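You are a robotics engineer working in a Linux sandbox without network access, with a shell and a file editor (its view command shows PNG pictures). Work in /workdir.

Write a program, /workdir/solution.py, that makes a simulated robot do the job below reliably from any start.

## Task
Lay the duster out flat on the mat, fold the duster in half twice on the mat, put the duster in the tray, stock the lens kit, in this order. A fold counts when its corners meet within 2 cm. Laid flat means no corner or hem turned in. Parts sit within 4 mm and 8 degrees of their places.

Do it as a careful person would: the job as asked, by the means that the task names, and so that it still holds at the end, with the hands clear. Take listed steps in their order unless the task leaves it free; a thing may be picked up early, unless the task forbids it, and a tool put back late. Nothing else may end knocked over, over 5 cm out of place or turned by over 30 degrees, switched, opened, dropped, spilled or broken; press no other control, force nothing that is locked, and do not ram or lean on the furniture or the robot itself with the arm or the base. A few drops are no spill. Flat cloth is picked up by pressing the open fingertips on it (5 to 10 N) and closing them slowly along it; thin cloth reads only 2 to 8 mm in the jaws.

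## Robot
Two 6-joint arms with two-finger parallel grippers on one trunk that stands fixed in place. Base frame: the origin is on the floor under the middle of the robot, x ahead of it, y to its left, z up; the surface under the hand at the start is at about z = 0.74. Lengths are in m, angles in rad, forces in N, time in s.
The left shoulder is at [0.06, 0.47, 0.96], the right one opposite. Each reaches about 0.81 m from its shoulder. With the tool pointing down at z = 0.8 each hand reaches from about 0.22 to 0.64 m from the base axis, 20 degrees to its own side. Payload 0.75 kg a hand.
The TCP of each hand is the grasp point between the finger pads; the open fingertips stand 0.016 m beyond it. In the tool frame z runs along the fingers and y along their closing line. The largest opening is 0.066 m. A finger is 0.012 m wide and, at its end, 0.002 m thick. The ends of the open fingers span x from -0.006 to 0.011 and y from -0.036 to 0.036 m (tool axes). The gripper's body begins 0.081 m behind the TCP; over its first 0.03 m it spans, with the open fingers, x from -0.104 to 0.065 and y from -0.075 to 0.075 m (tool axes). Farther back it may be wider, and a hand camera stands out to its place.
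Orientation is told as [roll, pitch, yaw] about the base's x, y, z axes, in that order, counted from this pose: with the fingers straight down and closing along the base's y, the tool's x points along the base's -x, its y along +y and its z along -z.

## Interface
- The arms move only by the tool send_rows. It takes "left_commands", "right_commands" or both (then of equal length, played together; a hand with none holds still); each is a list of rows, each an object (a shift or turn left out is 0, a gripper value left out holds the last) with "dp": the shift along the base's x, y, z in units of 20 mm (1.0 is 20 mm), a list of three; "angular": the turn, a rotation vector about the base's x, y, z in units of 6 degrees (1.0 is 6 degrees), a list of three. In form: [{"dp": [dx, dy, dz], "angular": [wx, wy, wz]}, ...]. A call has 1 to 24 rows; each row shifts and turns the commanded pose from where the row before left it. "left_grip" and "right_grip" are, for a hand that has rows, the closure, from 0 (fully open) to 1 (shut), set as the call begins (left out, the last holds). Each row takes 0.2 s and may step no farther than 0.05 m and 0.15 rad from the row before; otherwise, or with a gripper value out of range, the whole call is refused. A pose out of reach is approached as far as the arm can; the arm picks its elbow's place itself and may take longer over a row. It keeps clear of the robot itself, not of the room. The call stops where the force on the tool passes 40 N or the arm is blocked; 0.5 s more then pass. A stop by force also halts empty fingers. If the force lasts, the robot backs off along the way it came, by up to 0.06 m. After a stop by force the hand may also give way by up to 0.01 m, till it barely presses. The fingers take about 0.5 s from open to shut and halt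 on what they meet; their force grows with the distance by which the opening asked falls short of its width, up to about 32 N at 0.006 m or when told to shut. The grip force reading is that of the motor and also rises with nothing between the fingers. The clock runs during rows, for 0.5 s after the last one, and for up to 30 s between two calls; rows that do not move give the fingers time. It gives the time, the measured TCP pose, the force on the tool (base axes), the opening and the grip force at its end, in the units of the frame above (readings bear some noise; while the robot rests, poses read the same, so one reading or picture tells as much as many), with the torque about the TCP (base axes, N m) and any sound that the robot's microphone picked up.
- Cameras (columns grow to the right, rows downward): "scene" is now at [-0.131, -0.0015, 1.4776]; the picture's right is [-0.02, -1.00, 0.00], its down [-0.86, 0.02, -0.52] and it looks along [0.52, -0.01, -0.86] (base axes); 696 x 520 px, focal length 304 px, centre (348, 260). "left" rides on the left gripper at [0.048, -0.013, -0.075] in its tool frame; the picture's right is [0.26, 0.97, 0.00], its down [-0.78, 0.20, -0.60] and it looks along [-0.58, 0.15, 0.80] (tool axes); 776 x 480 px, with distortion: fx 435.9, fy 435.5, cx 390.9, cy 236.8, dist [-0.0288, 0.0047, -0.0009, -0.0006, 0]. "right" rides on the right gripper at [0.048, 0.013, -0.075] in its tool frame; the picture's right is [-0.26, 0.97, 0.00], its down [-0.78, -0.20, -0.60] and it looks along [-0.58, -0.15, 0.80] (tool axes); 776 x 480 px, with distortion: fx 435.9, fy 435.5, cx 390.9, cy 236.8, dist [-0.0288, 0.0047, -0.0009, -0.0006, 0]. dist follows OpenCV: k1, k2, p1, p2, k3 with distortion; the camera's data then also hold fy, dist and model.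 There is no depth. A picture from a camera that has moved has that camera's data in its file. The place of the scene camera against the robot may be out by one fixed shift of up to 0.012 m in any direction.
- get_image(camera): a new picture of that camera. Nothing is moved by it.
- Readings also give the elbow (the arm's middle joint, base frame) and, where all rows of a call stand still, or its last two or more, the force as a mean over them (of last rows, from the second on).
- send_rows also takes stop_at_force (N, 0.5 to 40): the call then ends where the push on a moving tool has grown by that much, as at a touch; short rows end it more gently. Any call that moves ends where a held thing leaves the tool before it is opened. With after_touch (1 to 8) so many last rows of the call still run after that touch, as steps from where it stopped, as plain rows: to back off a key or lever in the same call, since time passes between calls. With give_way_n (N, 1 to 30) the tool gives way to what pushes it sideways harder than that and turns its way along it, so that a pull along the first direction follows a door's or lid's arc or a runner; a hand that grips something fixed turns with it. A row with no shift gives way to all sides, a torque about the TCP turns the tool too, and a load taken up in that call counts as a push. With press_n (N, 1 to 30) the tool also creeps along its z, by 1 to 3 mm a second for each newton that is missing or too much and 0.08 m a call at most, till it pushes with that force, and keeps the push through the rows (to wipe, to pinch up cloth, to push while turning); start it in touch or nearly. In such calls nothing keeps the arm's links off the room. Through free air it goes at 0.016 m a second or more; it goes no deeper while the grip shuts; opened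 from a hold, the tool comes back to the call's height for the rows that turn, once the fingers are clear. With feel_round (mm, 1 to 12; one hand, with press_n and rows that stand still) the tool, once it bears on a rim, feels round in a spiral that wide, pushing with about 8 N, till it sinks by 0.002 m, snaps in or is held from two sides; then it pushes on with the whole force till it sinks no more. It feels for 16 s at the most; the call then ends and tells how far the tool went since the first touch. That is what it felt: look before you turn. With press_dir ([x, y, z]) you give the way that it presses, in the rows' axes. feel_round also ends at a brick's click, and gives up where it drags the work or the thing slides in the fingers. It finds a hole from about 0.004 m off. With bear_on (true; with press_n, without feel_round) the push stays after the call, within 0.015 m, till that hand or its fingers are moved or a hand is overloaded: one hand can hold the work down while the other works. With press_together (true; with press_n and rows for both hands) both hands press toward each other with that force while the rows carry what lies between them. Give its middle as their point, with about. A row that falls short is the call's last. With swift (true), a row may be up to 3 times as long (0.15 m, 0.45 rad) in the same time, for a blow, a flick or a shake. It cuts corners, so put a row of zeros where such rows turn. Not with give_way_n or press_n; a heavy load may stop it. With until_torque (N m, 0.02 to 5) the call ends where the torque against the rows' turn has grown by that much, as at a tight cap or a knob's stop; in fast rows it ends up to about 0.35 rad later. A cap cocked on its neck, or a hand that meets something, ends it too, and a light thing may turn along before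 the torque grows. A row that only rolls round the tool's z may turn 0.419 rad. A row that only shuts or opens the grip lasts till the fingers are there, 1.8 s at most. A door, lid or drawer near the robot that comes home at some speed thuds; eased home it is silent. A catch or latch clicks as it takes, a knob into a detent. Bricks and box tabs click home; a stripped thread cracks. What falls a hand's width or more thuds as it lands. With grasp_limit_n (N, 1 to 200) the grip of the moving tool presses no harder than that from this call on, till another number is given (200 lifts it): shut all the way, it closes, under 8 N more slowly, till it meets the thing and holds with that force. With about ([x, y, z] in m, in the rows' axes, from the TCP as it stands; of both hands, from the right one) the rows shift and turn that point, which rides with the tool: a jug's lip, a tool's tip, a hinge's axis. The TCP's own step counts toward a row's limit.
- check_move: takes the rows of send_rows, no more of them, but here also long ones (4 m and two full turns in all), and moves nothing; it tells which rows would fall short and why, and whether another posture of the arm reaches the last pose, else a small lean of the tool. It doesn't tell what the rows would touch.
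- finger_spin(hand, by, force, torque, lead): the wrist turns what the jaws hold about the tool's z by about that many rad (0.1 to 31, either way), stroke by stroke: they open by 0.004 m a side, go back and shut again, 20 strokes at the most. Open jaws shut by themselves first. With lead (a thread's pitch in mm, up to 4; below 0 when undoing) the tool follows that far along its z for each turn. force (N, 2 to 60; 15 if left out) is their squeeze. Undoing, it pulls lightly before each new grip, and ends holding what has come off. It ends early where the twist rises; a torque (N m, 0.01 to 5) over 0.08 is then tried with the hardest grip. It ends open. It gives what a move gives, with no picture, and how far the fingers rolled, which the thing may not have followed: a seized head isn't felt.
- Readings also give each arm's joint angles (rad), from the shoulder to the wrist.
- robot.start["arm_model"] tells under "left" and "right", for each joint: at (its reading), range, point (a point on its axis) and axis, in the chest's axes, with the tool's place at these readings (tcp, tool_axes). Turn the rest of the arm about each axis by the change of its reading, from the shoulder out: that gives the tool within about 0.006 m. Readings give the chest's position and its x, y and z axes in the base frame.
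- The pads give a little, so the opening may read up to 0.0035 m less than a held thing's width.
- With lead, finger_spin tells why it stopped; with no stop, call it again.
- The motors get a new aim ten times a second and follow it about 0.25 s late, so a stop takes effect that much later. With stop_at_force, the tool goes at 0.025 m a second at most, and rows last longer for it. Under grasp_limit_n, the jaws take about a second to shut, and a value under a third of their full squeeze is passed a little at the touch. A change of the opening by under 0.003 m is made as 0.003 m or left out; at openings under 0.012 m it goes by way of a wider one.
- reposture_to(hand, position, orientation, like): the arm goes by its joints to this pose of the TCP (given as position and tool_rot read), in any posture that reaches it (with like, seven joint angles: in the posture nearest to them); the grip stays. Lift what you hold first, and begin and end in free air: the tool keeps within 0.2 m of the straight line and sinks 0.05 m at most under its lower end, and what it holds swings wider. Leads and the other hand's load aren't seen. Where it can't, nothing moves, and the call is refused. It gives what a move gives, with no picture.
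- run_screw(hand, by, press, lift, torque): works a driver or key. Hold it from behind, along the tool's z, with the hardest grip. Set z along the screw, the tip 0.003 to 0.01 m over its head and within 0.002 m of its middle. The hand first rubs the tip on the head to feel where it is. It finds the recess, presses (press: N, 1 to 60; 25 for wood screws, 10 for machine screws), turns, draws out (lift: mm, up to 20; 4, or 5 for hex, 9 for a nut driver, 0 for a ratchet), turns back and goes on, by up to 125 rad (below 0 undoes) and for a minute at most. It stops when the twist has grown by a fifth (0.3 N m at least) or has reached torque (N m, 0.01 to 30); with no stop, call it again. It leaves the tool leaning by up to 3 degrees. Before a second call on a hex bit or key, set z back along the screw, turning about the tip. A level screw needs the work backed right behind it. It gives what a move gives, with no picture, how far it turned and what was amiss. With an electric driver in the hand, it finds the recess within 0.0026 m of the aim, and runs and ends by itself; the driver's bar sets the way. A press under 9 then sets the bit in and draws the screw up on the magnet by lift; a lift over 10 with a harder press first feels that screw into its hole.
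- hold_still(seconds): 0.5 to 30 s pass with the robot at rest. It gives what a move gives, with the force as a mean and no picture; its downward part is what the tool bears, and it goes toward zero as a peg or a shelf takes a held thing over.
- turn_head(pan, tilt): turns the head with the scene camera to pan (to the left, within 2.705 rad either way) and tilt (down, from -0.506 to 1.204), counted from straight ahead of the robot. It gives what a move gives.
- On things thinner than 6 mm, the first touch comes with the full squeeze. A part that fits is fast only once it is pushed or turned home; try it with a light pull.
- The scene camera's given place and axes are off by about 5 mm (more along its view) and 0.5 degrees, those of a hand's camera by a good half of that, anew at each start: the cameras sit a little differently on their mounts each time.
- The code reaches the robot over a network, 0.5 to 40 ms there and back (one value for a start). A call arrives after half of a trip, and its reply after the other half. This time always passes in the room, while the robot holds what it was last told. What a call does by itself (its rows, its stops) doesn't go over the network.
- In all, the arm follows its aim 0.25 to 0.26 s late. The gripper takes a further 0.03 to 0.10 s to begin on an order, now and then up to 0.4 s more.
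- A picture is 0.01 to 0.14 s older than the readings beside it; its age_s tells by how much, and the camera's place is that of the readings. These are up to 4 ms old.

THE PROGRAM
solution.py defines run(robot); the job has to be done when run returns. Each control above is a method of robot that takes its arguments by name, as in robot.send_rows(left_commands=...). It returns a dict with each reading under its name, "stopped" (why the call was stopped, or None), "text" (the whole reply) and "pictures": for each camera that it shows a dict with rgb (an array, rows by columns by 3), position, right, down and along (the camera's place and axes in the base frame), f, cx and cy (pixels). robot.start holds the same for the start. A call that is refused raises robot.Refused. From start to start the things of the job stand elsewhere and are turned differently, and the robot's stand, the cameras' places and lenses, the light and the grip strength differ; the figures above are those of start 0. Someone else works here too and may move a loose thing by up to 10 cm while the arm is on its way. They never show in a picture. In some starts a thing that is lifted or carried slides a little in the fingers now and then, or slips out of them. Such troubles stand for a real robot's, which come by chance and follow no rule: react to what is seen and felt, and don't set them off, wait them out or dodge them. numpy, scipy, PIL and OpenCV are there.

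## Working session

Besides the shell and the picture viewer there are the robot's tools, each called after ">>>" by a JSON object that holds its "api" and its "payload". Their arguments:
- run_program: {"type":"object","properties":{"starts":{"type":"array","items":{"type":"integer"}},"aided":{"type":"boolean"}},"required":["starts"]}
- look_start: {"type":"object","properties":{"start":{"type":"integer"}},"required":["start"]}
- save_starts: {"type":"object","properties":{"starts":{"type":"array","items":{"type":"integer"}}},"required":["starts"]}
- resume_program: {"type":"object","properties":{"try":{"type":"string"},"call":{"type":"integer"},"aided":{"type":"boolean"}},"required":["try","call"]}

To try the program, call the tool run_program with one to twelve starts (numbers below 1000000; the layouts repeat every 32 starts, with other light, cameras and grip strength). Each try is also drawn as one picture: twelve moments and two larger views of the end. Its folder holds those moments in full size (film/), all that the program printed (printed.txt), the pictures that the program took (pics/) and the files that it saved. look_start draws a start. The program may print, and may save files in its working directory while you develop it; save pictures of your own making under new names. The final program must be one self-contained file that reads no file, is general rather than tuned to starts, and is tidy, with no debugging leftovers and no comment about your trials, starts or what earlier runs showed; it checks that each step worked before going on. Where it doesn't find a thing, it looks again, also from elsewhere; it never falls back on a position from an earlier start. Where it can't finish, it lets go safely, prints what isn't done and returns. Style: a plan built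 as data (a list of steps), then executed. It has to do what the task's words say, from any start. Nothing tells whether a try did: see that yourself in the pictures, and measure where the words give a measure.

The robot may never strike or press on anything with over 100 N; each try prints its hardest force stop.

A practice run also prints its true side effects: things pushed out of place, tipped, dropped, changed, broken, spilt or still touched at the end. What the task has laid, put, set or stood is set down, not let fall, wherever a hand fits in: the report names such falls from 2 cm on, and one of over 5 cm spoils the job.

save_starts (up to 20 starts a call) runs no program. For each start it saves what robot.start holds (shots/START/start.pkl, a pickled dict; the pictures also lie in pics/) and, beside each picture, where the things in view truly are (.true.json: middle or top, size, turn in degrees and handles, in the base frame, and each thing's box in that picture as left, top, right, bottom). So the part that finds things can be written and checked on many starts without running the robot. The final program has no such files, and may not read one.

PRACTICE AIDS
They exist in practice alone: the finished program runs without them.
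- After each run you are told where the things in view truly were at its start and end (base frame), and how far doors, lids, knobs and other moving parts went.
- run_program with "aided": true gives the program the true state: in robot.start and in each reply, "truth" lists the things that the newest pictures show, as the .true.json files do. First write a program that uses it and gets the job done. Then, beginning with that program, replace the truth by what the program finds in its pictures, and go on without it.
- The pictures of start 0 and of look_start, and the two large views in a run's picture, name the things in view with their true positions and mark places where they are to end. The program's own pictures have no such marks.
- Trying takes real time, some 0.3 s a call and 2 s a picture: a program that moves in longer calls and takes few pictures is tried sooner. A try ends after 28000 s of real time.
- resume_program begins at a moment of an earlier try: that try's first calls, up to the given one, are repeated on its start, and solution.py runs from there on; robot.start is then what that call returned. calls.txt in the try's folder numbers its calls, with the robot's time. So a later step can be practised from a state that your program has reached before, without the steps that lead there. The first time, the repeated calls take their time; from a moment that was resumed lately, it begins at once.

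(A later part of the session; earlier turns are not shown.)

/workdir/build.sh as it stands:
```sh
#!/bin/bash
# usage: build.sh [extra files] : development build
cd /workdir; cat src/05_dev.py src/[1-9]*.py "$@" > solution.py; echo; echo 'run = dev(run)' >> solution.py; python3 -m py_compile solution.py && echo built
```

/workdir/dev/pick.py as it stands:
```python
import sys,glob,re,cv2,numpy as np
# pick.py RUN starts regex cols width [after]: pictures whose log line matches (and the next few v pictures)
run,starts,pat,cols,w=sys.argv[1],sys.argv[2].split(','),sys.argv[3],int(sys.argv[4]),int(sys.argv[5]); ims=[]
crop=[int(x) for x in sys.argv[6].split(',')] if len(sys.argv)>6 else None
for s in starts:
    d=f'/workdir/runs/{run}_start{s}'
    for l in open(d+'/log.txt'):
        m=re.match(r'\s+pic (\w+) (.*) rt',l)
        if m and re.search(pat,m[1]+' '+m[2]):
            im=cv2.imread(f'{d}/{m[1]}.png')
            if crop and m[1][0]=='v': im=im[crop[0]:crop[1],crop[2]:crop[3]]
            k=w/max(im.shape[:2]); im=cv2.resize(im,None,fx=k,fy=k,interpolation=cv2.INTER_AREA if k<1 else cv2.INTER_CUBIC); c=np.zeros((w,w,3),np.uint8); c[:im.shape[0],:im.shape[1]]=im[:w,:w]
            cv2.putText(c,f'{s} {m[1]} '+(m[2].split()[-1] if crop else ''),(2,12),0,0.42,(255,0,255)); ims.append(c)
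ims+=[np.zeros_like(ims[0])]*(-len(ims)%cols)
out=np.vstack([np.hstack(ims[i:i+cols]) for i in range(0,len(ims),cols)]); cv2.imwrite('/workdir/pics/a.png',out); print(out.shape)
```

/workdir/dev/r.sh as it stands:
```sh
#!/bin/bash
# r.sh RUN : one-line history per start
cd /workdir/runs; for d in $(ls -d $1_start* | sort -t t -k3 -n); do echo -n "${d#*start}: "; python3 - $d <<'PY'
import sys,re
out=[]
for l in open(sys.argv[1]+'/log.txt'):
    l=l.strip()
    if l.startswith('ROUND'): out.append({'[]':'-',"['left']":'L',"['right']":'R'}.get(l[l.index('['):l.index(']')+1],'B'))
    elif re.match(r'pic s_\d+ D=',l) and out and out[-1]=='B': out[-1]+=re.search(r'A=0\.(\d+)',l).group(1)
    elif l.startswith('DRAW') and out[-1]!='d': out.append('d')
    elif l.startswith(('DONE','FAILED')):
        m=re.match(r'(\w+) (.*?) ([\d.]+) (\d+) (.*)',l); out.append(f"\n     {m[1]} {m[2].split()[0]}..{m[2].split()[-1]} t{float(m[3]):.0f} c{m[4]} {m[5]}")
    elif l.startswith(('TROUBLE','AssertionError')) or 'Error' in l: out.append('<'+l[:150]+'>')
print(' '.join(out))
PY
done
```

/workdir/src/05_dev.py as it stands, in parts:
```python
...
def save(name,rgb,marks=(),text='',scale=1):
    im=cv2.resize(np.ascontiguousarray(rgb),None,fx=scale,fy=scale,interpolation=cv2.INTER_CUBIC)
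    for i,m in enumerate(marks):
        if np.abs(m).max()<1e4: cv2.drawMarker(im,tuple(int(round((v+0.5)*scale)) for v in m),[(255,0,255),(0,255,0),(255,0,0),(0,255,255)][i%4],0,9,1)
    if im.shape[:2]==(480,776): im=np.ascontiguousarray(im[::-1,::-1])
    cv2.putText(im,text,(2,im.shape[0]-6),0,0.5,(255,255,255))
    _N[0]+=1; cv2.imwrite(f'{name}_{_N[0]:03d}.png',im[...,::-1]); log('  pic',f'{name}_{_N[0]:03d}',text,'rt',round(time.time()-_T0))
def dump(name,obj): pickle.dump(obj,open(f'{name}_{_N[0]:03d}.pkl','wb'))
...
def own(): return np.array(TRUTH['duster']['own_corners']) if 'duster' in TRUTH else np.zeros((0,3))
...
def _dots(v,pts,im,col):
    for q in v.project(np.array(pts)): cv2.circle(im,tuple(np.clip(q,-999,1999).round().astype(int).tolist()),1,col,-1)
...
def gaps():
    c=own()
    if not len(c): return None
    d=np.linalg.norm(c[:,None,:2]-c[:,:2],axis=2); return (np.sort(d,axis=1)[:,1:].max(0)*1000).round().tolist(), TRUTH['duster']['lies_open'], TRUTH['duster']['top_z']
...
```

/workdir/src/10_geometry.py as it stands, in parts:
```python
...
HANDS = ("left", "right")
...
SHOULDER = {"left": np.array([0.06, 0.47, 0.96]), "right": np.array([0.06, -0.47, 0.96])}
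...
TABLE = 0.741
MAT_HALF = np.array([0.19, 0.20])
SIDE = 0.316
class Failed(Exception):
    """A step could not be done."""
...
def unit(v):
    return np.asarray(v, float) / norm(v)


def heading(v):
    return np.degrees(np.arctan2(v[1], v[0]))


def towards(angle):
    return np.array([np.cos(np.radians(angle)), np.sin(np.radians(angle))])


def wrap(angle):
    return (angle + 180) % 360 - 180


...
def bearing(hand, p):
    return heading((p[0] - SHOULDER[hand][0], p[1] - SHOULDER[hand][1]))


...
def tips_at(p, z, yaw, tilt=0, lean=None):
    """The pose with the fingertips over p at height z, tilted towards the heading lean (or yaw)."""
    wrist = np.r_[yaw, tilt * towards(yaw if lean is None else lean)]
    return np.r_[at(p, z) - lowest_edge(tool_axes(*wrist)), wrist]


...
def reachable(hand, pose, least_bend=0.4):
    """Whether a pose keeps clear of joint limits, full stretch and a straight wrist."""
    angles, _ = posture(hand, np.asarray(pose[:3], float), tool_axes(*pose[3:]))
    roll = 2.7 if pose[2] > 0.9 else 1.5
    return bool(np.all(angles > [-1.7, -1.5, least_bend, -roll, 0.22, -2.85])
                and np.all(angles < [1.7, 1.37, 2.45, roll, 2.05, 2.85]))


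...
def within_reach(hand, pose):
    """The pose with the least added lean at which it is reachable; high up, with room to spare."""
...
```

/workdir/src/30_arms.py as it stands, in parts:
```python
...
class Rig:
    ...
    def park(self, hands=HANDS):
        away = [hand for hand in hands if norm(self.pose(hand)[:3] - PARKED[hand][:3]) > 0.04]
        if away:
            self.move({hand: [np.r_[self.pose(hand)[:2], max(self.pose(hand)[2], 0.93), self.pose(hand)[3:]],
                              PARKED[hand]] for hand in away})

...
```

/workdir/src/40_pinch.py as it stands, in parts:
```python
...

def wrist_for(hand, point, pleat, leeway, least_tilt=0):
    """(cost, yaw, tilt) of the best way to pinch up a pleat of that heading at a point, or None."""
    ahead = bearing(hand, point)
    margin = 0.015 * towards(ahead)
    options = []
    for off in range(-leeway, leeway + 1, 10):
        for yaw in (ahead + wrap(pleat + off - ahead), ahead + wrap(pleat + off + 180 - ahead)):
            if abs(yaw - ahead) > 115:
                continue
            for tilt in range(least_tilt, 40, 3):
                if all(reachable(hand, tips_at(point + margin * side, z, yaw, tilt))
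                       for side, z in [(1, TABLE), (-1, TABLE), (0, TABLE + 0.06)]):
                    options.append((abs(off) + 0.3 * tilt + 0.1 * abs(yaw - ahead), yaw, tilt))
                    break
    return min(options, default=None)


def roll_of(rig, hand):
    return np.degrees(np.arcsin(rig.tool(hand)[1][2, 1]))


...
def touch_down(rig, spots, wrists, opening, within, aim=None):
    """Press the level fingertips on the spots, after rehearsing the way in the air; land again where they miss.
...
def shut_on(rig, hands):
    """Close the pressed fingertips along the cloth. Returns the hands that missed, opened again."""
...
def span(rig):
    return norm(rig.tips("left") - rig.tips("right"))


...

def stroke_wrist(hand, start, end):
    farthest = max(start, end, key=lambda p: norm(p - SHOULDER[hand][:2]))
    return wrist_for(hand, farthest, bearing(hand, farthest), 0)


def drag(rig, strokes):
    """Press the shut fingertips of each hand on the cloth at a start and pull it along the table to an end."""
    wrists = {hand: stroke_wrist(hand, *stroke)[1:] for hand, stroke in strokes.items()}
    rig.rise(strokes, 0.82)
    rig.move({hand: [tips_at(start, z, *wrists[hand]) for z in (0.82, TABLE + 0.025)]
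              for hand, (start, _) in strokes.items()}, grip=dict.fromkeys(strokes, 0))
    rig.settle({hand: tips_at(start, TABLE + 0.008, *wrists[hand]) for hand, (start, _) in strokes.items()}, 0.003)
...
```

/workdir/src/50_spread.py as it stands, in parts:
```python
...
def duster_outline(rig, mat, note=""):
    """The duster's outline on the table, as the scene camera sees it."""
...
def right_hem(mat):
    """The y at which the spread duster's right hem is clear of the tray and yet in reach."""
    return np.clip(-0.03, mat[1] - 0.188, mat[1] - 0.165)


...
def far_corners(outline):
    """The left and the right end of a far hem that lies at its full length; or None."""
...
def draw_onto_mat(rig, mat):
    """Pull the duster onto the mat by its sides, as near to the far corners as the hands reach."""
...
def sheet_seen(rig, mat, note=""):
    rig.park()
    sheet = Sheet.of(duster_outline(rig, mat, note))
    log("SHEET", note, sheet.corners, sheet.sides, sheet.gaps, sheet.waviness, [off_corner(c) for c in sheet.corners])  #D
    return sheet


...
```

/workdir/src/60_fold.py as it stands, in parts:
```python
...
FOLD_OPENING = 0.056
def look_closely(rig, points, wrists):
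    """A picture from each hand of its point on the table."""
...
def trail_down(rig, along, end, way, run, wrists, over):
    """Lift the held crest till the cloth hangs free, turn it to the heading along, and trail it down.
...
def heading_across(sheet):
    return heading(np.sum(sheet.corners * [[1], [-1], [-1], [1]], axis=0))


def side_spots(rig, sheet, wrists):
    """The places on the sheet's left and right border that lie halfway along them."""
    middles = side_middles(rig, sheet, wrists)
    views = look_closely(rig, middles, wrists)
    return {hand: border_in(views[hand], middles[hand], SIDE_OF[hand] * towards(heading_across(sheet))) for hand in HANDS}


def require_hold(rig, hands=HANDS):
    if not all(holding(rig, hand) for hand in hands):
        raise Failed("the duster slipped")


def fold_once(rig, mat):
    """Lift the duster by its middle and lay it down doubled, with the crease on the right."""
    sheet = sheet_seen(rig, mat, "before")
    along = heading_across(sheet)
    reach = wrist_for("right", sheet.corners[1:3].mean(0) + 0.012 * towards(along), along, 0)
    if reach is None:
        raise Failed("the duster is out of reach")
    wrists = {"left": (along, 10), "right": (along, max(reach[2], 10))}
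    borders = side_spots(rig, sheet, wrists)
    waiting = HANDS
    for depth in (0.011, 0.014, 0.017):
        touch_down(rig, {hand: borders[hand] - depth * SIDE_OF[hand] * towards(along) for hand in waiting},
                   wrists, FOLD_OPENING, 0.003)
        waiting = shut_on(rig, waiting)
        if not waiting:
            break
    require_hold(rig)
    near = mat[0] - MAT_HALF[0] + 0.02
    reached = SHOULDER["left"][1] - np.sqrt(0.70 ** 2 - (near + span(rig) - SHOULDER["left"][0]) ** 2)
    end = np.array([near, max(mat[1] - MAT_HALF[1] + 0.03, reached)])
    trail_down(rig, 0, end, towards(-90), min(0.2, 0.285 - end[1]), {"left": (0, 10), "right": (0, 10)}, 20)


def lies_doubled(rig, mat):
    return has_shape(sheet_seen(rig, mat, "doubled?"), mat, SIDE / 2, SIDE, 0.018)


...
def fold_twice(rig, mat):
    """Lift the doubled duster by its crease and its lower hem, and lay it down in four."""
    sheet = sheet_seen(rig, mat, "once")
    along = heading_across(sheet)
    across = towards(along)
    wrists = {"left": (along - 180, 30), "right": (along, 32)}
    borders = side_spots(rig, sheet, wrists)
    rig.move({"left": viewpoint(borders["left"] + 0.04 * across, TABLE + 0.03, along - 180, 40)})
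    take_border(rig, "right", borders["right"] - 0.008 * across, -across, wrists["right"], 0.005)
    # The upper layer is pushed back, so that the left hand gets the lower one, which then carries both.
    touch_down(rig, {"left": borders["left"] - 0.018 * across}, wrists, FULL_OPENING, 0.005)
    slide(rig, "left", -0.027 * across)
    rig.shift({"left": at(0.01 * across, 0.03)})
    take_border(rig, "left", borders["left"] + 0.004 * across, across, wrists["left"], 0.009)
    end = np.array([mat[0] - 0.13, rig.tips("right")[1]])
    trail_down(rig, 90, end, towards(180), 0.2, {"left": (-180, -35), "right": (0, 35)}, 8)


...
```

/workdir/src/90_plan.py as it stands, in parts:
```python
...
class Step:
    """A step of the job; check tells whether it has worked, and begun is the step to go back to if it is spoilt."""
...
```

View /workdir/pics/a.png

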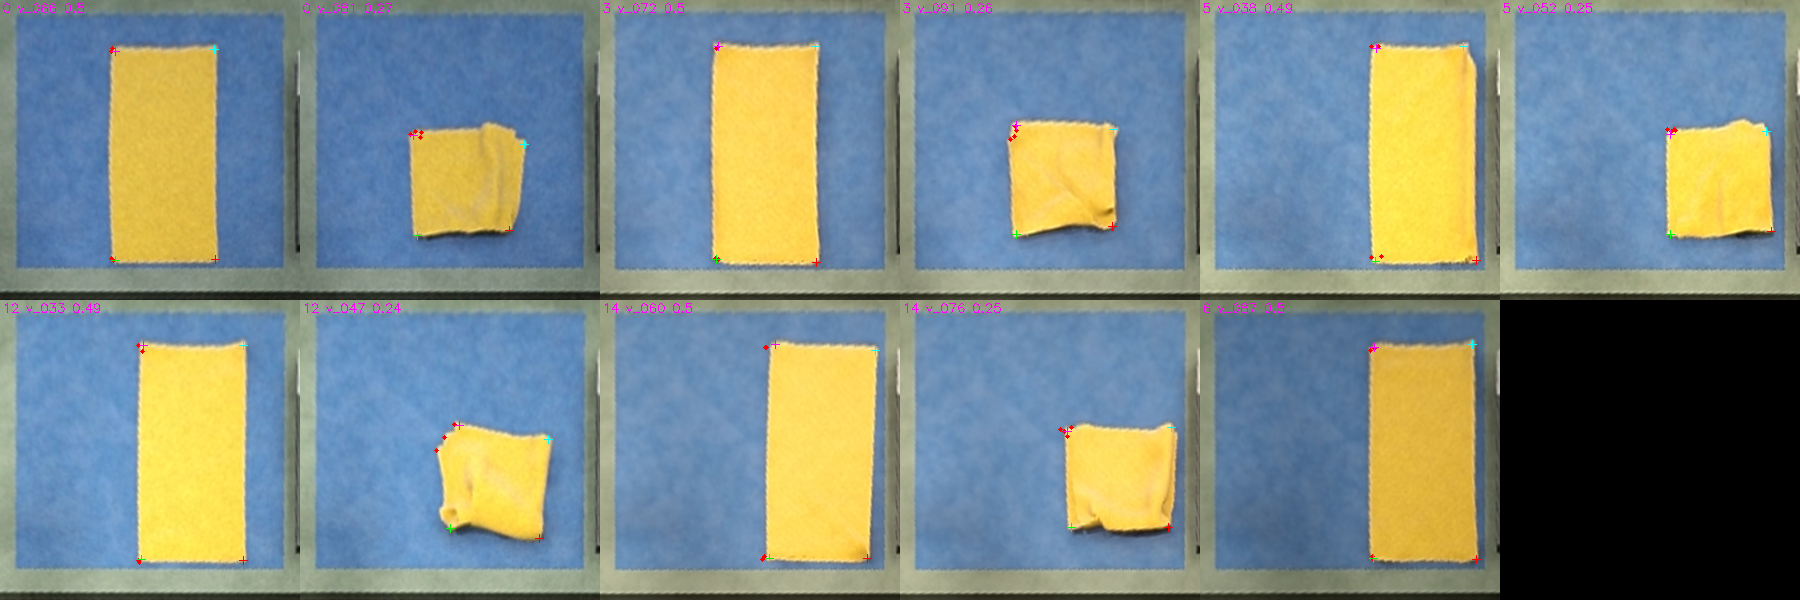

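```bash
cd /workdir && ls /tmp/src_bak_b && sed -n '/^def draw_onto_mat/,/^@dataclass/p' /tmp/src_bak_b/50_spread.py; sed -n '/^def drag/,$p' /tmp/src_bak_b/40_pinch.py; dev/r.sh 067 | grep -A3 -E '^(8|30):' | cut -c1-200; grep -E 'DRAW|STROKES|SHEET flat|TOP flat' runs/071_start{1,13}/log.txt | cut -c1-260 | head -24
```

```text
05_dev.py
10_geometry.py
20_pictures.py
25_fitting.py
30_arms.py
40_pinch.py
50_spread.py
60_fold.py
75_kitsight.py
80_kit.py
85_tray.py
90_plan.py
def draw_onto_mat(rig, mat):
    """Pull the duster onto the mat by its far corners."""
    for _ in range(10):
        rig.park()
        corners = far_corners(duster_outline(rig, mat, "draw"))
        if corners is None:
            return
        strokes = {}
        for hand, tip in zip(HANDS, corners):
            goal = mat + [SIDE - MAT_HALF[0] + 0.004, -0.034 + SIDE_OF[hand] * (SIDE / 2 - 0.003)]
            strokes[hand] = (tip.point - [0.009, 0.009 * SIDE_OF[hand]], goal - tip.point)
        if max(norm(shift) for _, shift in strokes.values()) < 0.01:
            return
        start, shift = strokes["right"]
        share = next((share for share in np.arange(1, 0.25, -0.05) if stroke_wrist("right", start, share * shift)), 0)
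        log("DRAW", strokes, share)  #D
        if share * norm(shift) > 0.02:
            drag(rig, {hand: (start, share * shift) for hand, (start, shift) in strokes.items()})
        else:
            (_, ahead), (start, shift) = sorted(strokes.values(), key=lambda stroke: norm(stroke[1]))
            drag(rig, {"left": (start, shift * min(1, 1 - (norm(ahead) - 0.02) / norm(shift)))})


@dataclass
def drag(rig, strokes):
    """Press the fingertips of each hand on the cloth at a start and pull it along the table by a shift."""
    wrists = {hand: stroke_wrist(hand, *stroke)[1:] for hand, stroke in strokes.items()}
    rig.rise(strokes, 0.82)
    rig.move({hand: [tips_at(start, z, *wrists[hand]) for z in (0.82, TABLE + 0.025)]
              for hand, (start, _) in strokes.items()}, grip=dict.fromkeys(strokes, 0))
    rig.settle({hand: tips_at(start, TABLE + 0.008, *wrists[hand]) for hand, (start, _) in strokes.items()}, 0.004)
    rig.stay(strokes, rows=7, **PRESS)
    begun = {hand: rig.tips(hand)[:2] for hand in strokes}
    pieces = 1 + int(max(norm(shift) for _, shift in strokes.values()) / 0.025)
    for piece in range(1, pieces + 3):
        ways = {hand: begun[hand] + shift * min(1, piece / pieces) - rig.tips(hand)[:2]
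                for hand, (_, shift) in strokes.items()}
        if piece > pieces and max(map(norm, ways.values())) < 0.004:
            break
        rig.shift({hand: at(way, 0) for hand, way in ways.items()}, step=0.008, **PRESS)
    rig.move({hand: rig.pose(hand) + np.r_[0.06 * UP, 0, 0, 0] for hand in strokes}, step=0.02)
8: - L L B046 B075 L B046 B050 L L B045 B080 - d <TypeError: 'NoneType' object is not subscriptable>
12: - L L L B050 L B045 B026 R B064 B078 - R B056 R B050 B077 L B060 B082 - L B041 B063 L B049 B084 - L <AssertionError: too many calls>
30: - L B048 - L L L L L L L L L L B044 R B048 B096 - L L L B036 B093 - L L <AssertionError: too many calls>
runs/071_start1/log.txt:DRAW [[0.16, -0.001], [0.205, -0.015]]
runs/071_start1/log.txt:STROKES {'left': [[0.412, 0.305], [0.575, 0.301]], 'right': [[0.343, 0.042], [0.545, 0.021]]}
runs/071_start1/log.txt:DRAW [[-0.004, 0.015], [0.022, 0.007]]
runs/071_start1/log.txt:STROKES {'left': [[0.577, 0.287], [0.575, 0.301]], 'right': [[0.524, 0.018], [0.545, 0.021]]}
runs/071_start1/log.txt:DRAW [[-0.004, 0.01], [-0.003, -0.0]]
runs/071_start1/log.txt:TOP flat? A=0.0946 [[[0.599, 0.312, 0.742], [0.603, 0.007, 0.741], [0.311, -0.015, 0.741], [0.289, 0.295, 0.741]], 0.93, 0.757]
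runs/071_start1/log.txt:SHEET flat? [[0.598, 0.318], [0.569, -0.002], [0.304, -0.018], [0.283, 0.301]] [0.322, 0.265, 0.32, 0.315] [0.006, 0.001, 0.003, 0.007] 0.0267 [[0, 6], [1, 35], [2, 8], [3, 8]]
runs/071_start1/log.txt:DRAW [[0.144, 0.001], [0.137, -0.013]]
runs/071_start1/log.txt:STROKES {'left': [[0.431, 0.299], [0.575, 0.301]], 'right': [[0.407, 0.033], [0.545, 0.021]]}
runs/071_start1/log.txt:DRAW [[-0.008, 0.02], [0.028, 0.018]]
runs/071_start1/log.txt:STROKES {'left': [[0.581, 0.283], [0.575, 0.301]], 'right': [[0.519, 0.009], [0.545, 0.021]]}
runs/071_start1/log.txt:DRAW [[0.0, 0.005], [-0.001, -0.008]]
runs/071_start1/log.txt:TOP flat? A=0.0930 [[[0.601, 0.311, 0.741], [0.58, 0.017, 0.741], [0.316, -0.014, 0.741], [0.296, 0.297, 0.741]], 0.9, 0.759]
runs/071_start1/log.txt:SHEET flat? [[0.594, 0.316], [0.596, 0.008], [0.309, -0.02], [0.287, 0.302]] [0.309, 0.289, 0.323, 0.307] [0.001, 0.003, 0.006, 0.007] 0.0102 [[0, 9], [1, 19], [2, 9], [3, 10]]
runs/071_start1/log.txt:DRAW [[0.135, 0.004], [0.137, -0.008]]
runs/071_start1/log.txt:STROKES {'left': [[0.44, 0.296], [0.575, 0.301]], 'right': [[0.408, 0.029], [0.545, 0.021]]}
runs/071_start1/log.txt:DRAW [[-0.008, 0.02], [0.028, 0.014]]
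runs/071_start1/log.txt:STROKES {'left': [[0.581, 0.283], [0.575, 0.301]], 'right': [[0.519, 0.012], [0.545, 0.021]]}
runs/071_start1/log.txt:DRAW [[-0.006, 0.007], [-0.0, 0.001]]
runs/071_start1/log.txt:TOP flat? A=0.0943 [[[0.606, 0.309, 0.741], [0.579, 0.017, 0.741], [0.32, -0.017, 0.741], [0.295, 0.293, 0.742]], 0.91, 0.758]
runs/071_start1/log.txt:SHEET flat? [[0.604, 0.317], [0.561, -0.006], [0.315, -0.023], [0.291, 0.299]] [0.325, 0.247, 0.323, 0.314] [0.007, 0.002, 0.004, 0.005] 0.0308 [[0, 8], [1, 29], [2, 8], [3, 7]]
runs/071_start1/log.txt:DRAW [[0.138, 0.007], [0.144, -0.009]]
runs/071_start1/log.txt:STROKES {'left': [[0.437, 0.294], [0.575, 0.301]], 'right': [[0.401, 0.031], [0.545, 0.021]]}
runs/071_start1/log.txt:DRAW [[0.001, 0.024], [0.017, 0.022]]
```

```bash
cd /workdir && python3 dev/pick.py 067 8,30 'v_.*(draw|flat)' 9 200
```

```text
(200, 1800, 3)
```

View /workdir/pics/a.png

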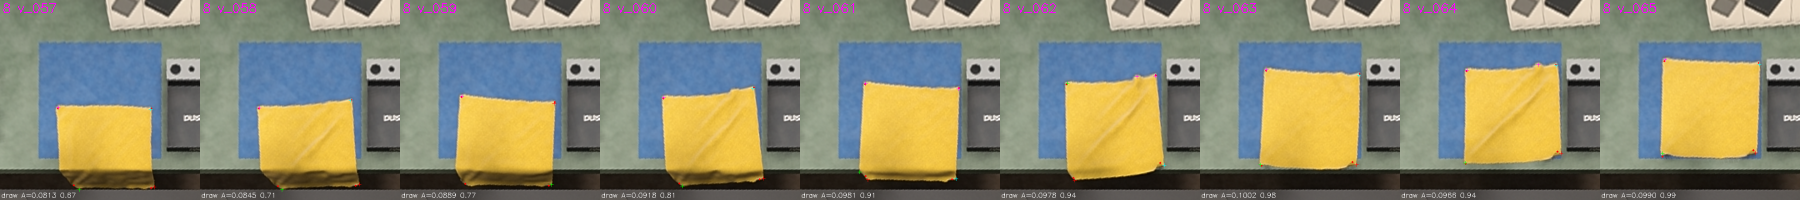

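```bash
cd /workdir && cp -r src /tmp/src_bak_d && cat > /tmp/reach.py <<'EOF'
import re
src=''.join(open(f'/workdir/src/{f}').read() for f in ['10_geometry.py','20_pictures.py','25_fitting.py','30_arms.py','40_pinch.py','50_spread.py'])
exec(src)
L={'A':(0.463,0.089),'B':(0.463,0.189),'C':(0.513,0.089),'D':(0.463,0.139),'E':(0.513,0.239),'F':(0.463,0.289)}
def mintilt(hand,p,yaw,lean=None,m=0.0):
    for t in range(0,50):
        q=np.array(p)+m*towards(bearing(hand,p))
        if all(reachable(hand,tips_at(q,z,yaw,t,lean)) for z in (TABLE,TABLE+0.03)): return t
for k,m in L.items():
    m=np.array(m); y=right_hem(m); x0=m[0]-0.19+0.008
    c=np.array([x0+SIDE-0.016,y+0.016]); mid=np.array([x0+SIDE/2,y+0.011])
    print(k,'hem',round(y,3),'corner R',mintilt('right',c,bearing('right',c)),'L',mintilt('left',c,bearing('left',c)),'| fold1 mid',mid.round(3),'yaw90',mintilt('right',mid,90),'lean bearing',mintilt('right',mid,90,bearing('right',mid)),wrist_for('right',mid,90,0))
    near=m[0]-0.19+0.02
    reached = SHOULDER["left"][1] - np.sqrt(0.70 ** 2 - (near + 0.296 - SHOULDER["left"][0]) ** 2)
    yc=max(m[1]-0.17,reached); p=np.array([near+0.148,yc+0.005])
    print('   crease y',round(yc,3),'fold2 right',mintilt('right',p,90),'fold1 end right',mintilt('right',[near,yc],0),mintilt('right',[near,yc],0,bearing('right',[near,yc])), 'hung right', within_reach('right',tips_at([near,yc+min(0.2,0.285-yc)],0.92,0,10)).round(2))
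EOF
python3 /tmp/reach.py
```

```text
A hem -0.076 corner R 22 L None | fold1 mid [ 0.439 -0.065] yaw90 0 lean bearing 0 (np.float64(4.3100580987365795), np.float64(90.0), 0)
   crease y 0.012 fold2 right 11 fold1 end right 0 0 hung right [ 0.29  0.2   0.93  0.   25.8  45.32]
B hem 0.001 corner R 41 L 31 | fold1 mid [0.439 0.012] yaw90 10 lean bearing 7 (np.float64(8.317821981882426), np.float64(90.0), 15)
   crease y 0.019 fold2 right 13 fold1 end right 0 0 hung right [ 0.29  0.21  0.93  0.   26.3  47.27]
C hem -0.076 corner R 36 L None | fold1 mid [ 0.489 -0.065] yaw90 0 lean bearing 0 (np.float64(7.364834450489614), np.float64(90.0), 9)
   crease y 0.077 fold2 right None fold1 end right 18 7 hung right [ 0.34  0.26  0.92  0.   38.76 74.65]
D hem -0.03 corner R 32 L 40 | fold1 mid [ 0.439 -0.019] yaw90 0 lean bearing 0 (np.float64(5.804217479204923), np.float64(90.0), 6)
   crease y 0.012 fold2 right 11 fold1 end right 0 0 hung right [ 0.29  0.2   0.93  0.   25.8  45.32]
E hem 0.051 corner R None L 35 | fold1 mid [0.489 0.062] yaw90 None lean bearing 29 None
   crease y 0.077 fold2 right None fold1 end right 18 7 hung right [ 0.34  0.26  0.92  0.   38.76 74.65]
F hem 0.101 corner R None L 12 | fold1 mid [0.439 0.112] yaw90 49 lean bearing 33 None
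   crease y 0.119 fold2 right None fold1 end right None 12 hung right [ 0.29  0.27  0.92  0.   34.02 76.31]
```

```bash
cd /workdir && grep -n -A28 'STEP fold the duster again' runs/071_start2/log.txt | head -48 | cut -c1-220; ls runs/071_start2/pics | sed -n '40,60p' | tr '\n' ' '
```

```text
283:STEP fold the duster again 309.4 228
284-TOP once A=0.0491 [[[0.65, 0.208, 0.745], [0.651, 0.209, 0.744], [0.335, 0.207, 0.745], [0.339, 0.212, 0.746]], 0.5, 0.755]
285-  pic v_047 once A=0.0491 0.5 rt 786
286-SHEET once [[0.652, 0.208], [0.654, 0.059], [0.333, 0.053], [0.332, 0.211]] [0.149, 0.321, 0.158, 0.319] [0.004, 0.001, 0.005, 0.009] 0.0058 [[1, 1], [0, 149], [2, 154], [2, 5]]
287-  > 230 310.4 l [0.253, 0.439, 1.085] [-10, 12, -2] F[1.5, -1.4, 2.1] w0.0195/0.1 r [0.255, -0.325, 1.076] [30, 8, 7] F[1.2, 1.6, 0.4] w0.02/0.1  
288-  > 231 314.0 l [0.646, 0.29, 0.819] [-88, 1, -31] F[-6.6, 0.9, 1.1] w0.0655/0.1 r [0.329, -0.027, 0.821] [90, -1, 32] F[-1.4, -1.2, 1.5] w0.066/0.1  
289-  > 232 314.8 l [0.647, 0.289, 0.819] [-88, 1, -31] F[-6.3, 1.2, 0.8] w0.0655/0.2 r [0.329, -0.026, 0.821] [90, -1, 32] F[-1.4, -2.4, 1.3] w0.066/0.1  
290-  pic p_048 (0, 6) rt 793
291-CORNER [0.652, 0.208] [0.651, 0.203] [1.1, -5.5]
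292-  pic p_049 (2, 146) rt 793
293-CORNER [0.333, 0.053] [0.335, 0.061] [-0.3, -145.6]
294-  > 235 315.7 l [0.647, 0.288, 0.826] [-89, 0, -31] F[-5.1, 0.9, -0.1] w0.0655/0.1 r [0.328, -0.027, 0.821] [90, -2, 31] F[-0.2, -1.2, -1.4] w0.066/0.1  
295-  > 236 318.5 l [0.357, 0.281, 0.839] [-89, 1, -30] F[1.6, 0.3, -0.9] w0.0655/0.0 r [0.617, -0.013, 0.824] [91, 16, 46] F[-5.8, -3.2, 1.5] w0.066/0.0  SHORT roached as far as the arm can: row 11 (row 11: joint 2 at i
296-  > 237 319.2 l [0.357, 0.281, 0.839] [-90, 1, -30] F[2.9, -0.6, -0.2] w0.0655/0.2 r [0.617, -0.012, 0.825] [91, 16, 46] F[-6.4, -2.7, 0.8] w0.066/0.0  
297-  pic p_050 (2, 2) rt 800
298-CORNER [0.332, 0.211] [0.337, 0.206] [1.9, -1.0]
299-  pic p_051 (0, 133) rt 800
300-CORNER [0.654, 0.059] [0.654, 0.075] [4.0, -132.9]
301-  > 240 320.1 l [0.357, 0.281, 0.839] [-90, 1, -30] F[1.9, -0.4, -0.9] w0.0655/0.1 r [0.616, -0.013, 0.825] [91, 16, 46] F[-0.6, 1.1, 0.1] w0.066/0.2  
302-  > 241 321.5 l [0.486, 0.273, 0.828] [-91, 0, -30] F[-2.8, 1.0, 0.7] w0.0655/0.1 r [0.496, -0.008, 0.821] [90, 0, 32] F[3.3, 4.0, -1.3] w0.066/0.2  
303-  > 242 322.2 l [0.487, 0.273, 0.828] [-91, 0, -30] F[-3.4, 0.0, 0.7] w0.0655/0.1 r [0.496, -0.008, 0.82] [91, 0, 32] F[4.2, 3.9, -2.3] w0.066/0.1  
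304-  > 245 323.3 l [0.5, 0.333, 0.83] [-89, 1, -40] F[1.0, -0.3, 1.3] w0.0655/0.0  
305-  > 246 324.6 r [0.495, 0.063, 0.797] [90, 6, 39] F[1.0, 0.8, 1.7] w0.056/0.1  
306-  > 247 326.0 r [0.494, 0.053, 0.791] [90, 1, 33] F[-5.4, -5.3, 1.2] w0.056/0.1  SHORT pproached as far as the arm can: row 4 (row 4: joint 2 at its end (1 is at the shoulder); short by 0.01 m and 0.035 rad) right jo
307-  > 248 327.1 r [0.49, 0.051, 0.807] [87, -1, 33] F[-0.9, -1.1, 0.5] w0.056/0.0  SHORT pproached as far as the arm can: row 3 (row 3: joint 2 at its end (1 is at the shoulder); short by 0.008 m and 0.017 rad) right j
308-  > 249 328.5 r [0.494, 0.05, 0.82] [86, -2, 34] F[-4.5, -3.9, 0.5] w0.056/0.1  SHORT pproached as far as the arm can: row 4 (row 4: joint 2 at its end (1 is at the shoulder); short by 0.016 m and 0.07 rad) right joi
309-  > 250 329.8 r [0.495, 0.051, 0.81] [86, -2, 34] F[-0.5, -0.6, 1.2] w0.056/0.1  
310-TROUBLE 251 the duster's edge is not where it was
311-FAILED fold the duster again 329.8 251 [[6.0, 315.0, 316.0], 0.5, 0.755]
--
316:STEP fold the duster again 334.4 253
317-TOP once A=0.0491 [[[0.65, 0.208, 0.745], [0.651, 0.209, 0.744], [0.335, 0.207, 0.745], [0.339, 0.212, 0.746]], 0.5, 0.755]
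318-  pic v_053 once A=0.0491 0.5 rt 815
319-SHEET once [[0.652, 0.208], [0.654, 0.059], [0.333, 0.054], [0.332, 0.211]] [0.149, 0.321, 0.158, 0.319] [0.004, 0.001, 0.005, 0.009] 0.0058 [[1, 1], [0, 149], [2, 153], [2, 5]]
320-  > 255 335.4 l [0.251, 0.448, 1.054] [-10, 10, 0] F[1.3, -0.3, 1.9] w0.0655/0.2 r [0.248, -0.327, 1.05] [31, 9, 5] F[1.4, 0.6, 0.7] w0.056/0.1  
321-  > 256 339.1 l [0.646, 0.286, 0.815] [-89, 1, -30] F[-1.4, 0.8, 0.8] w0.0655/0.0 r [0.331, -0.026, 0.823] [90, -1, 32] F[-1.8, -2.6, 1.4] w0.066/0.0  
322-  > 257 339.9 l [0.647, 0.285, 0.816] [-89, 1, -30] F[2.6, -0.4, 1.5] w0.0655/0.1 r [0.331, -0.026, 0.824] [90, -1, 32] F[-1.3, -1.2, 1.2] w0.066/0.1  
323-  pic p_054 (0, 6) rt 820
324-CORNER [0.652, 0.208] [0.651, 0.203] [1.1, -5.4]
325-  pic p_055 (2, 146) rt 820
326-CORNER [0.333, 0.054] [0.335, 0.061] [-0.1, -145.6]
327-  > 260 340.7 l [0.643, 0.285, 0.816] [-89, 0, -30] F[-2.6, 0.2, -1.1] w0.0655/0.1 r [0.33, -0.028, 0.823] [90, -1, 31] F[-1.0, -1.9, -1.7] w0.066/0.1  
328-  > 261 343.6 l [0.36, 0.282, 0.851] [-89, 1, -30] F[2.3, -0.5, -1.5] w0.0655/0.0 r [0.615, -0.013, 0.823] [91, 16, 45] F[-5.4, -4.2, 1.2] w0.066/0.1  SHORT roached as far as the arm can: row 11 (row 11: joint 2 at i
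329-  > 262 344.3 l [0.359, 0.282, 0.851] [-89, 1, -30] F[2.3, -0.6, -1.2] w0.0655/0.1 r [0.615, -0.012, 0.825] [91, 15, 46] F[-5.8, -3.4, 1.2] w0.066/0.2  
330-  pic p_056 (2, 2) rt 825
331-CORNER [0.332, 0.211] [0.337, 0.206] [2.1, -1.1]
332-  pic p_057 (0, 133) rt 825
333-CORNER [0.654, 0.059] [0.654, 0.075] [3.6, -132.9]
065_right.png 067_right.json 067_right.png 069_right.json 069_right.png 076_right.json 076_right.png 086_scene.json 086_scene.png 088_left.json 088_left.png 091_left.json 091_left.png 093_left.json 093_left.png 101_left.json 101_left.png 105_scene.json 105_scene.png 113_scene.json 113_scene.png 
```

```bash
cd /workdir && python3 - <<'EOF'
import re
def sub(f,a,b):
    s=open(f).read(); assert s.count(a)==1,(f,a,s.count(a)); open(f,'w').write(s.replace(a,b))
def repl(f,start,end,new):
    s=open(f).read(); i=s.index(start); j=s.index(end,i+1) if end else len(s); open(f,'w').write(s[:i]+new+s[j:])
P='src/40_pinch.py'
repl(P,'def wrist_for(','def roll_of','''def wrist_for(hand, point, pleat, leeway, least_tilt=0, margin=0.015):
    """(cost, yaw, tilt) of the best way to pinch up a pleat of that heading at a point, or None."""
    ahead = bearing(hand, point)
    options = []
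    for off in range(-leeway, leeway + 1, 5 if leeway < 30 else 10):
        for yaw in (ahead + wrap(pleat + off - ahead), ahead + wrap(pleat + off + 180 - ahead)):
            if abs(yaw - ahead) > 115:
                continue
            for tilt in range(least_tilt, 42, 3):
                if all(reachable(hand, tips_at(point + side * margin * towards(ahead), z, yaw, tilt))
                       for side, z in [(1, TABLE), (-1, TABLE), (0, TABLE + 0.06)]):
                    options.append((abs(off) + 0.3 * tilt + 0.1 * abs(yaw - ahead), yaw, tilt))
                    break
    return min(options, default=None)


''')
repl(P,'def stroke_wrist(','def drag','''def stroke_wrist(hand, start, end):
    farthest = max(start, end, key=lambda p: norm(p - SHOULDER[hand][:2]))
    return wrist_for(hand, farthest, bearing(hand, farthest), 0, 2, margin=0.002)


def share_in_reach(hand, start, shift):
    """How much of a stroke along the table a hand can make."""
    return next((share for share in np.arange(1, 0, -0.025) if stroke_wrist(hand, start, start + share * shift)), 0)


''')
S='src/50_spread.py'
repl(S,'def draw_onto_mat(','@dataclass\nclass Sheet','''def draw_onto_mat(rig, mat):
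    """Pull the duster onto the mat by its far corners: by both as far as the right hand reaches, then by turns."""
    far = mat[0] - MAT_HALF[0] + SIDE + 0.008
    goals = np.array([[far, right_hem(mat) + SIDE], [far, right_hem(mat)]])
    for _ in range(12):
        rig.park()
        corners = far_corners(duster_outline(rig, mat, "draw"))
        log("DRAW", corners is not None and goals - corners)  #D
        if corners is None or np.max(goals[:, 0] - corners[:, 0]) < 0.018:
            return
        along, lags = unit(corners[0] - corners[1]), goals - corners
        starts = corners + 0.015 * (towards(heading(along) + 90) - np.outer([1, -1], along))
        share = share_in_reach("right", starts[1], lags[1])
        if share * lags[:, 0].min() > 0.025:
            strokes = {hand: (start, start + share * lag) for hand, start, lag in zip(HANDS, starts, lags)}
        else:
            last = np.argmax(lags[:, 0])
            outward = 1 - 2 * last
            shift = np.array([min(lags[last, 0], np.ptp(lags[:, 0]) + 0.025), outward * np.clip(outward * lags[last, 1], 0.002, 0.01)])
            share, hand = max((share_in_reach(hand, starts[last], shift), hand) for hand in HANDS)
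            if share * shift[0] < 0.012:
                return
            strokes = {hand: (starts[last], starts[last] + share * shift)}
        log("STROKES", strokes)  #D
        drag(rig, strokes)


''')
F='src/60_fold.py'
repl(F,'def fold_once(','def lies_doubled','''def wrist_at_right(point, along, least_tilt):
    """How the right hand reaches a border that runs square to along: its yaw and tilt, and the added depth."""
    reach = wrist_for("right", point, along, 25, least_tilt, margin=0.01)
    if reach is None:
        raise Failed("the duster is out of reach")
    log("WRIST", point, along, reach)  #D
    return reach[1:], 0.4 * FOLD_OPENING * abs(np.sin(np.radians(reach[1] - along)))


def fold_once(rig, mat):
    """Lift the duster by its middle and lay it down doubled, with the crease on the right."""
    sheet = sheet_seen(rig, mat, "before")
    along = heading_across(sheet)
    right, deeper = wrist_at_right(sheet.corners[1:3].mean(0) + 0.015 * towards(along), along, 11)
    wrists, inward = {"left": (along, 10), "right": right}, {"left": -towards(along), "right": towards(along)}
    borders = side_spots(rig, sheet, wrists)
    borders["right"] += deeper * inward["right"]
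    waiting = HANDS
    for depth in (0.011, 0.014, 0.017):
        touch_down(rig, {hand: borders[hand] + depth * inward[hand] for hand in waiting}, wrists, FOLD_OPENING, 0.003)
        waiting = shut_on(rig, waiting)
        if not waiting:
            break
    require_hold(rig)
    near = mat[0] - MAT_HALF[0] + 0.02
    reached = SHOULDER["left"][1] - np.sqrt(0.718 ** 2 - (near + span(rig) - SHOULDER["left"][0]) ** 2)
    end = np.array([near, max(mat[1] - MAT_HALF[1] + 0.035, 0.0, reached)])
    trail_down(rig, 0, end, towards(-90), min(0.2, 0.285 - end[1]), {"left": (0, 10), "right": (right[0] - along, 10)}, 20)


''')
sub(F,'''    wrists = {"left": (along - 180, 30), "right": (along, 32)}
''','''    right, deeper = wrist_at_right(sheet.corners[1:3].mean(0) + 0.005 * across, along, 32)
    wrists = {"left": (along - 180, 30), "right": right}
''')
sub(F,'wrists["right"], 0.005)','wrists["right"], 0.005 + deeper)')
sub(F,'"right": (0, 35)}, 8)','"right": (right[0] - along, 35)}, 8)\n    closeups(rig, mat)  #D')
open('src/05_dev.py','a').write('''def closeups(rig,mat):
    sh=sheet_seen(rig,mat,'pre'); c=sh.corners[0]; out=[]
    for yaw,tilt in [(-90,35),(-135,35),(0,35),(-45,0)]:
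        if wrist_for('left',c,yaw,0,tilt) is None and yaw==-135: tilt=15
        v=look_closely(rig,{'left':c},{'left':(yaw,tilt)})['left']; out.append((v.rgb,v.position,v.axes,v.lens,v.distortion))
        im=v.rgb.copy(); _dots(v,own(),im,(255,0,0)); save('c',im,text=f'{yaw} {gaps()}')
    dump('close',(out,own(),sh.corners))
''')
EOF
grep -n 'crest_poses' -A4 src/60_fold.py | head -12; python3 - <<'EOF'
src=''.join(open(f'/workdir/src/{f}').read() for f in ['10_geometry.py','20_pictures.py','25_fitting.py','30_arms.py','40_pinch.py','50_spread.py','60_fold.py'])
log=lambda *a:None
exec(src)
L={'A':(0.463,0.089),'B':(0.463,0.189),'C':(0.513,0.089),'D':(0.463,0.139),'E':(0.513,0.239),'F':(0.463,0.289)}
for k,m in L.items():
    m=np.array(m); y=right_hem(m); x0=m[0]-0.19+0.003
    def w(*a):
        try: return wrist_at_right(*a)
        except Failed: return None
    near=m[0]-0.17; reached = SHOULDER["left"][1] - np.sqrt(0.718 ** 2 - (near + 0.296 - SHOULDER["left"][0]) ** 2); yc=max(m[1]-0.165,0,reached)
    print(k,'f1',w(np.array([x0+0.158,y+0.015]),90,11),'yc',round(yc,3),'f2',[w(np.array([near+0.148,yc+d]),90,32) for d in (-0.015,0)], within_reach('left',tips_at([near+0.296,yc],TABLE+0.012,0,10)).round(2))
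EOF
```

```text
60:def crest_poses(right, along, width, z, wrists, lean=(0, 0)):
61-    """Poses with the fingertips on a level line that starts at the right hand; wrists are (turn, tilt) against it."""
62-    return {hand: leant(tips_at(right + width * towards(along) * (hand == "left"), z, along + wrists[hand][0],
63-                                wrists[hand][1], along), np.array(lean)) for hand in HANDS}
64-
--
73:    stations = [crest_poses(right, begun, width, 0.92, wrists)]
74:    stations += [crest_poses(right + share * (end - run * way - right), begun + share * (along - begun), width, 0.92, wrists)
75-                 for share in np.linspace(0, 1, 7)[1:]]
76-    rig.move({hand: [station[hand] for station in stations] for hand in HANDS}, step=0.025)
77-    log("HUNG", own(), span(rig), width, [rig.width(h) for h in HANDS]); sv(rig, "hung")  #D
78-    require_hold(rig)
A f1 ((np.float64(90.00000000000001), 11), np.float64(5.555786976383528e-18)) yc 0 f2 [((np.float64(90.0), 32), np.float64(0.0)), ((np.float64(89.99999999999999), 32), np.float64(5.555786976383528e-18))] [ 5.900e-01  1.000e-02  7.700e-01  0.000e+00  3.251e+01 -1.983e+01]
B f1 ((np.float64(90.0), 14), np.float64(0.0)) yc 0.024 f2 [((np.float64(90.0), 32), np.float64(0.0)), ((np.float64(90.0), 32), np.float64(0.0))] [  0.59   0.03   0.77   0.    28.41 -15.39]
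C f1 ((np.float64(90.0), 11), np.float64(0.0)) yc 0.045 f2 [((np.float64(89.99999999999999), 38), np.float64(5.555786976383528e-18)), ((np.float64(85.0), 41), np.float64(0.0019522886375475431))] [  0.64   0.05   0.77   0.    37.49 -20.  ]
D f1 ((np.float64(90.0), 11), np.float64(0.0)) yc 0 f2 [((np.float64(90.0), 32), np.float64(0.0)), ((np.float64(89.99999999999999), 32), np.float64(5.555786976383528e-18))] [ 5.900e-01  1.000e-02  7.700e-01  0.000e+00  3.251e+01 -1.983e+01]
E f1 ((np.float64(80.0), 41), np.float64(0.00388971917973924)) yc 0.074 f2 [((np.float64(80.0), 41), np.float64(0.00388971917973924)), ((np.float64(70.0), 41), np.float64(0.00766125121049498))] [  0.64   0.08   0.77   0.    33.17 -15.72]
F f1 ((np.float64(75.00000000000001), 41), np.float64(0.005797546610296461)) yc 0.124 f2 [((np.float64(75.0), 41), np.float64(0.005797546610296465)), None] [ 0.59  0.12  0.77  0.   13.36 -2.18]
```

```bash
cd /workdir && cat > /tmp/p.py <<'EOF'
MAXCALLS[0]=520; STOP_AFTER=99; SETBACKS=9
_mp=make_plan
def make_plan():
    p=_mp()[:3]; return p+[Step(s.name,s.act,s.check,3) for s in p]
EOF
./build.sh /tmp/p.py
```

```text
built
```

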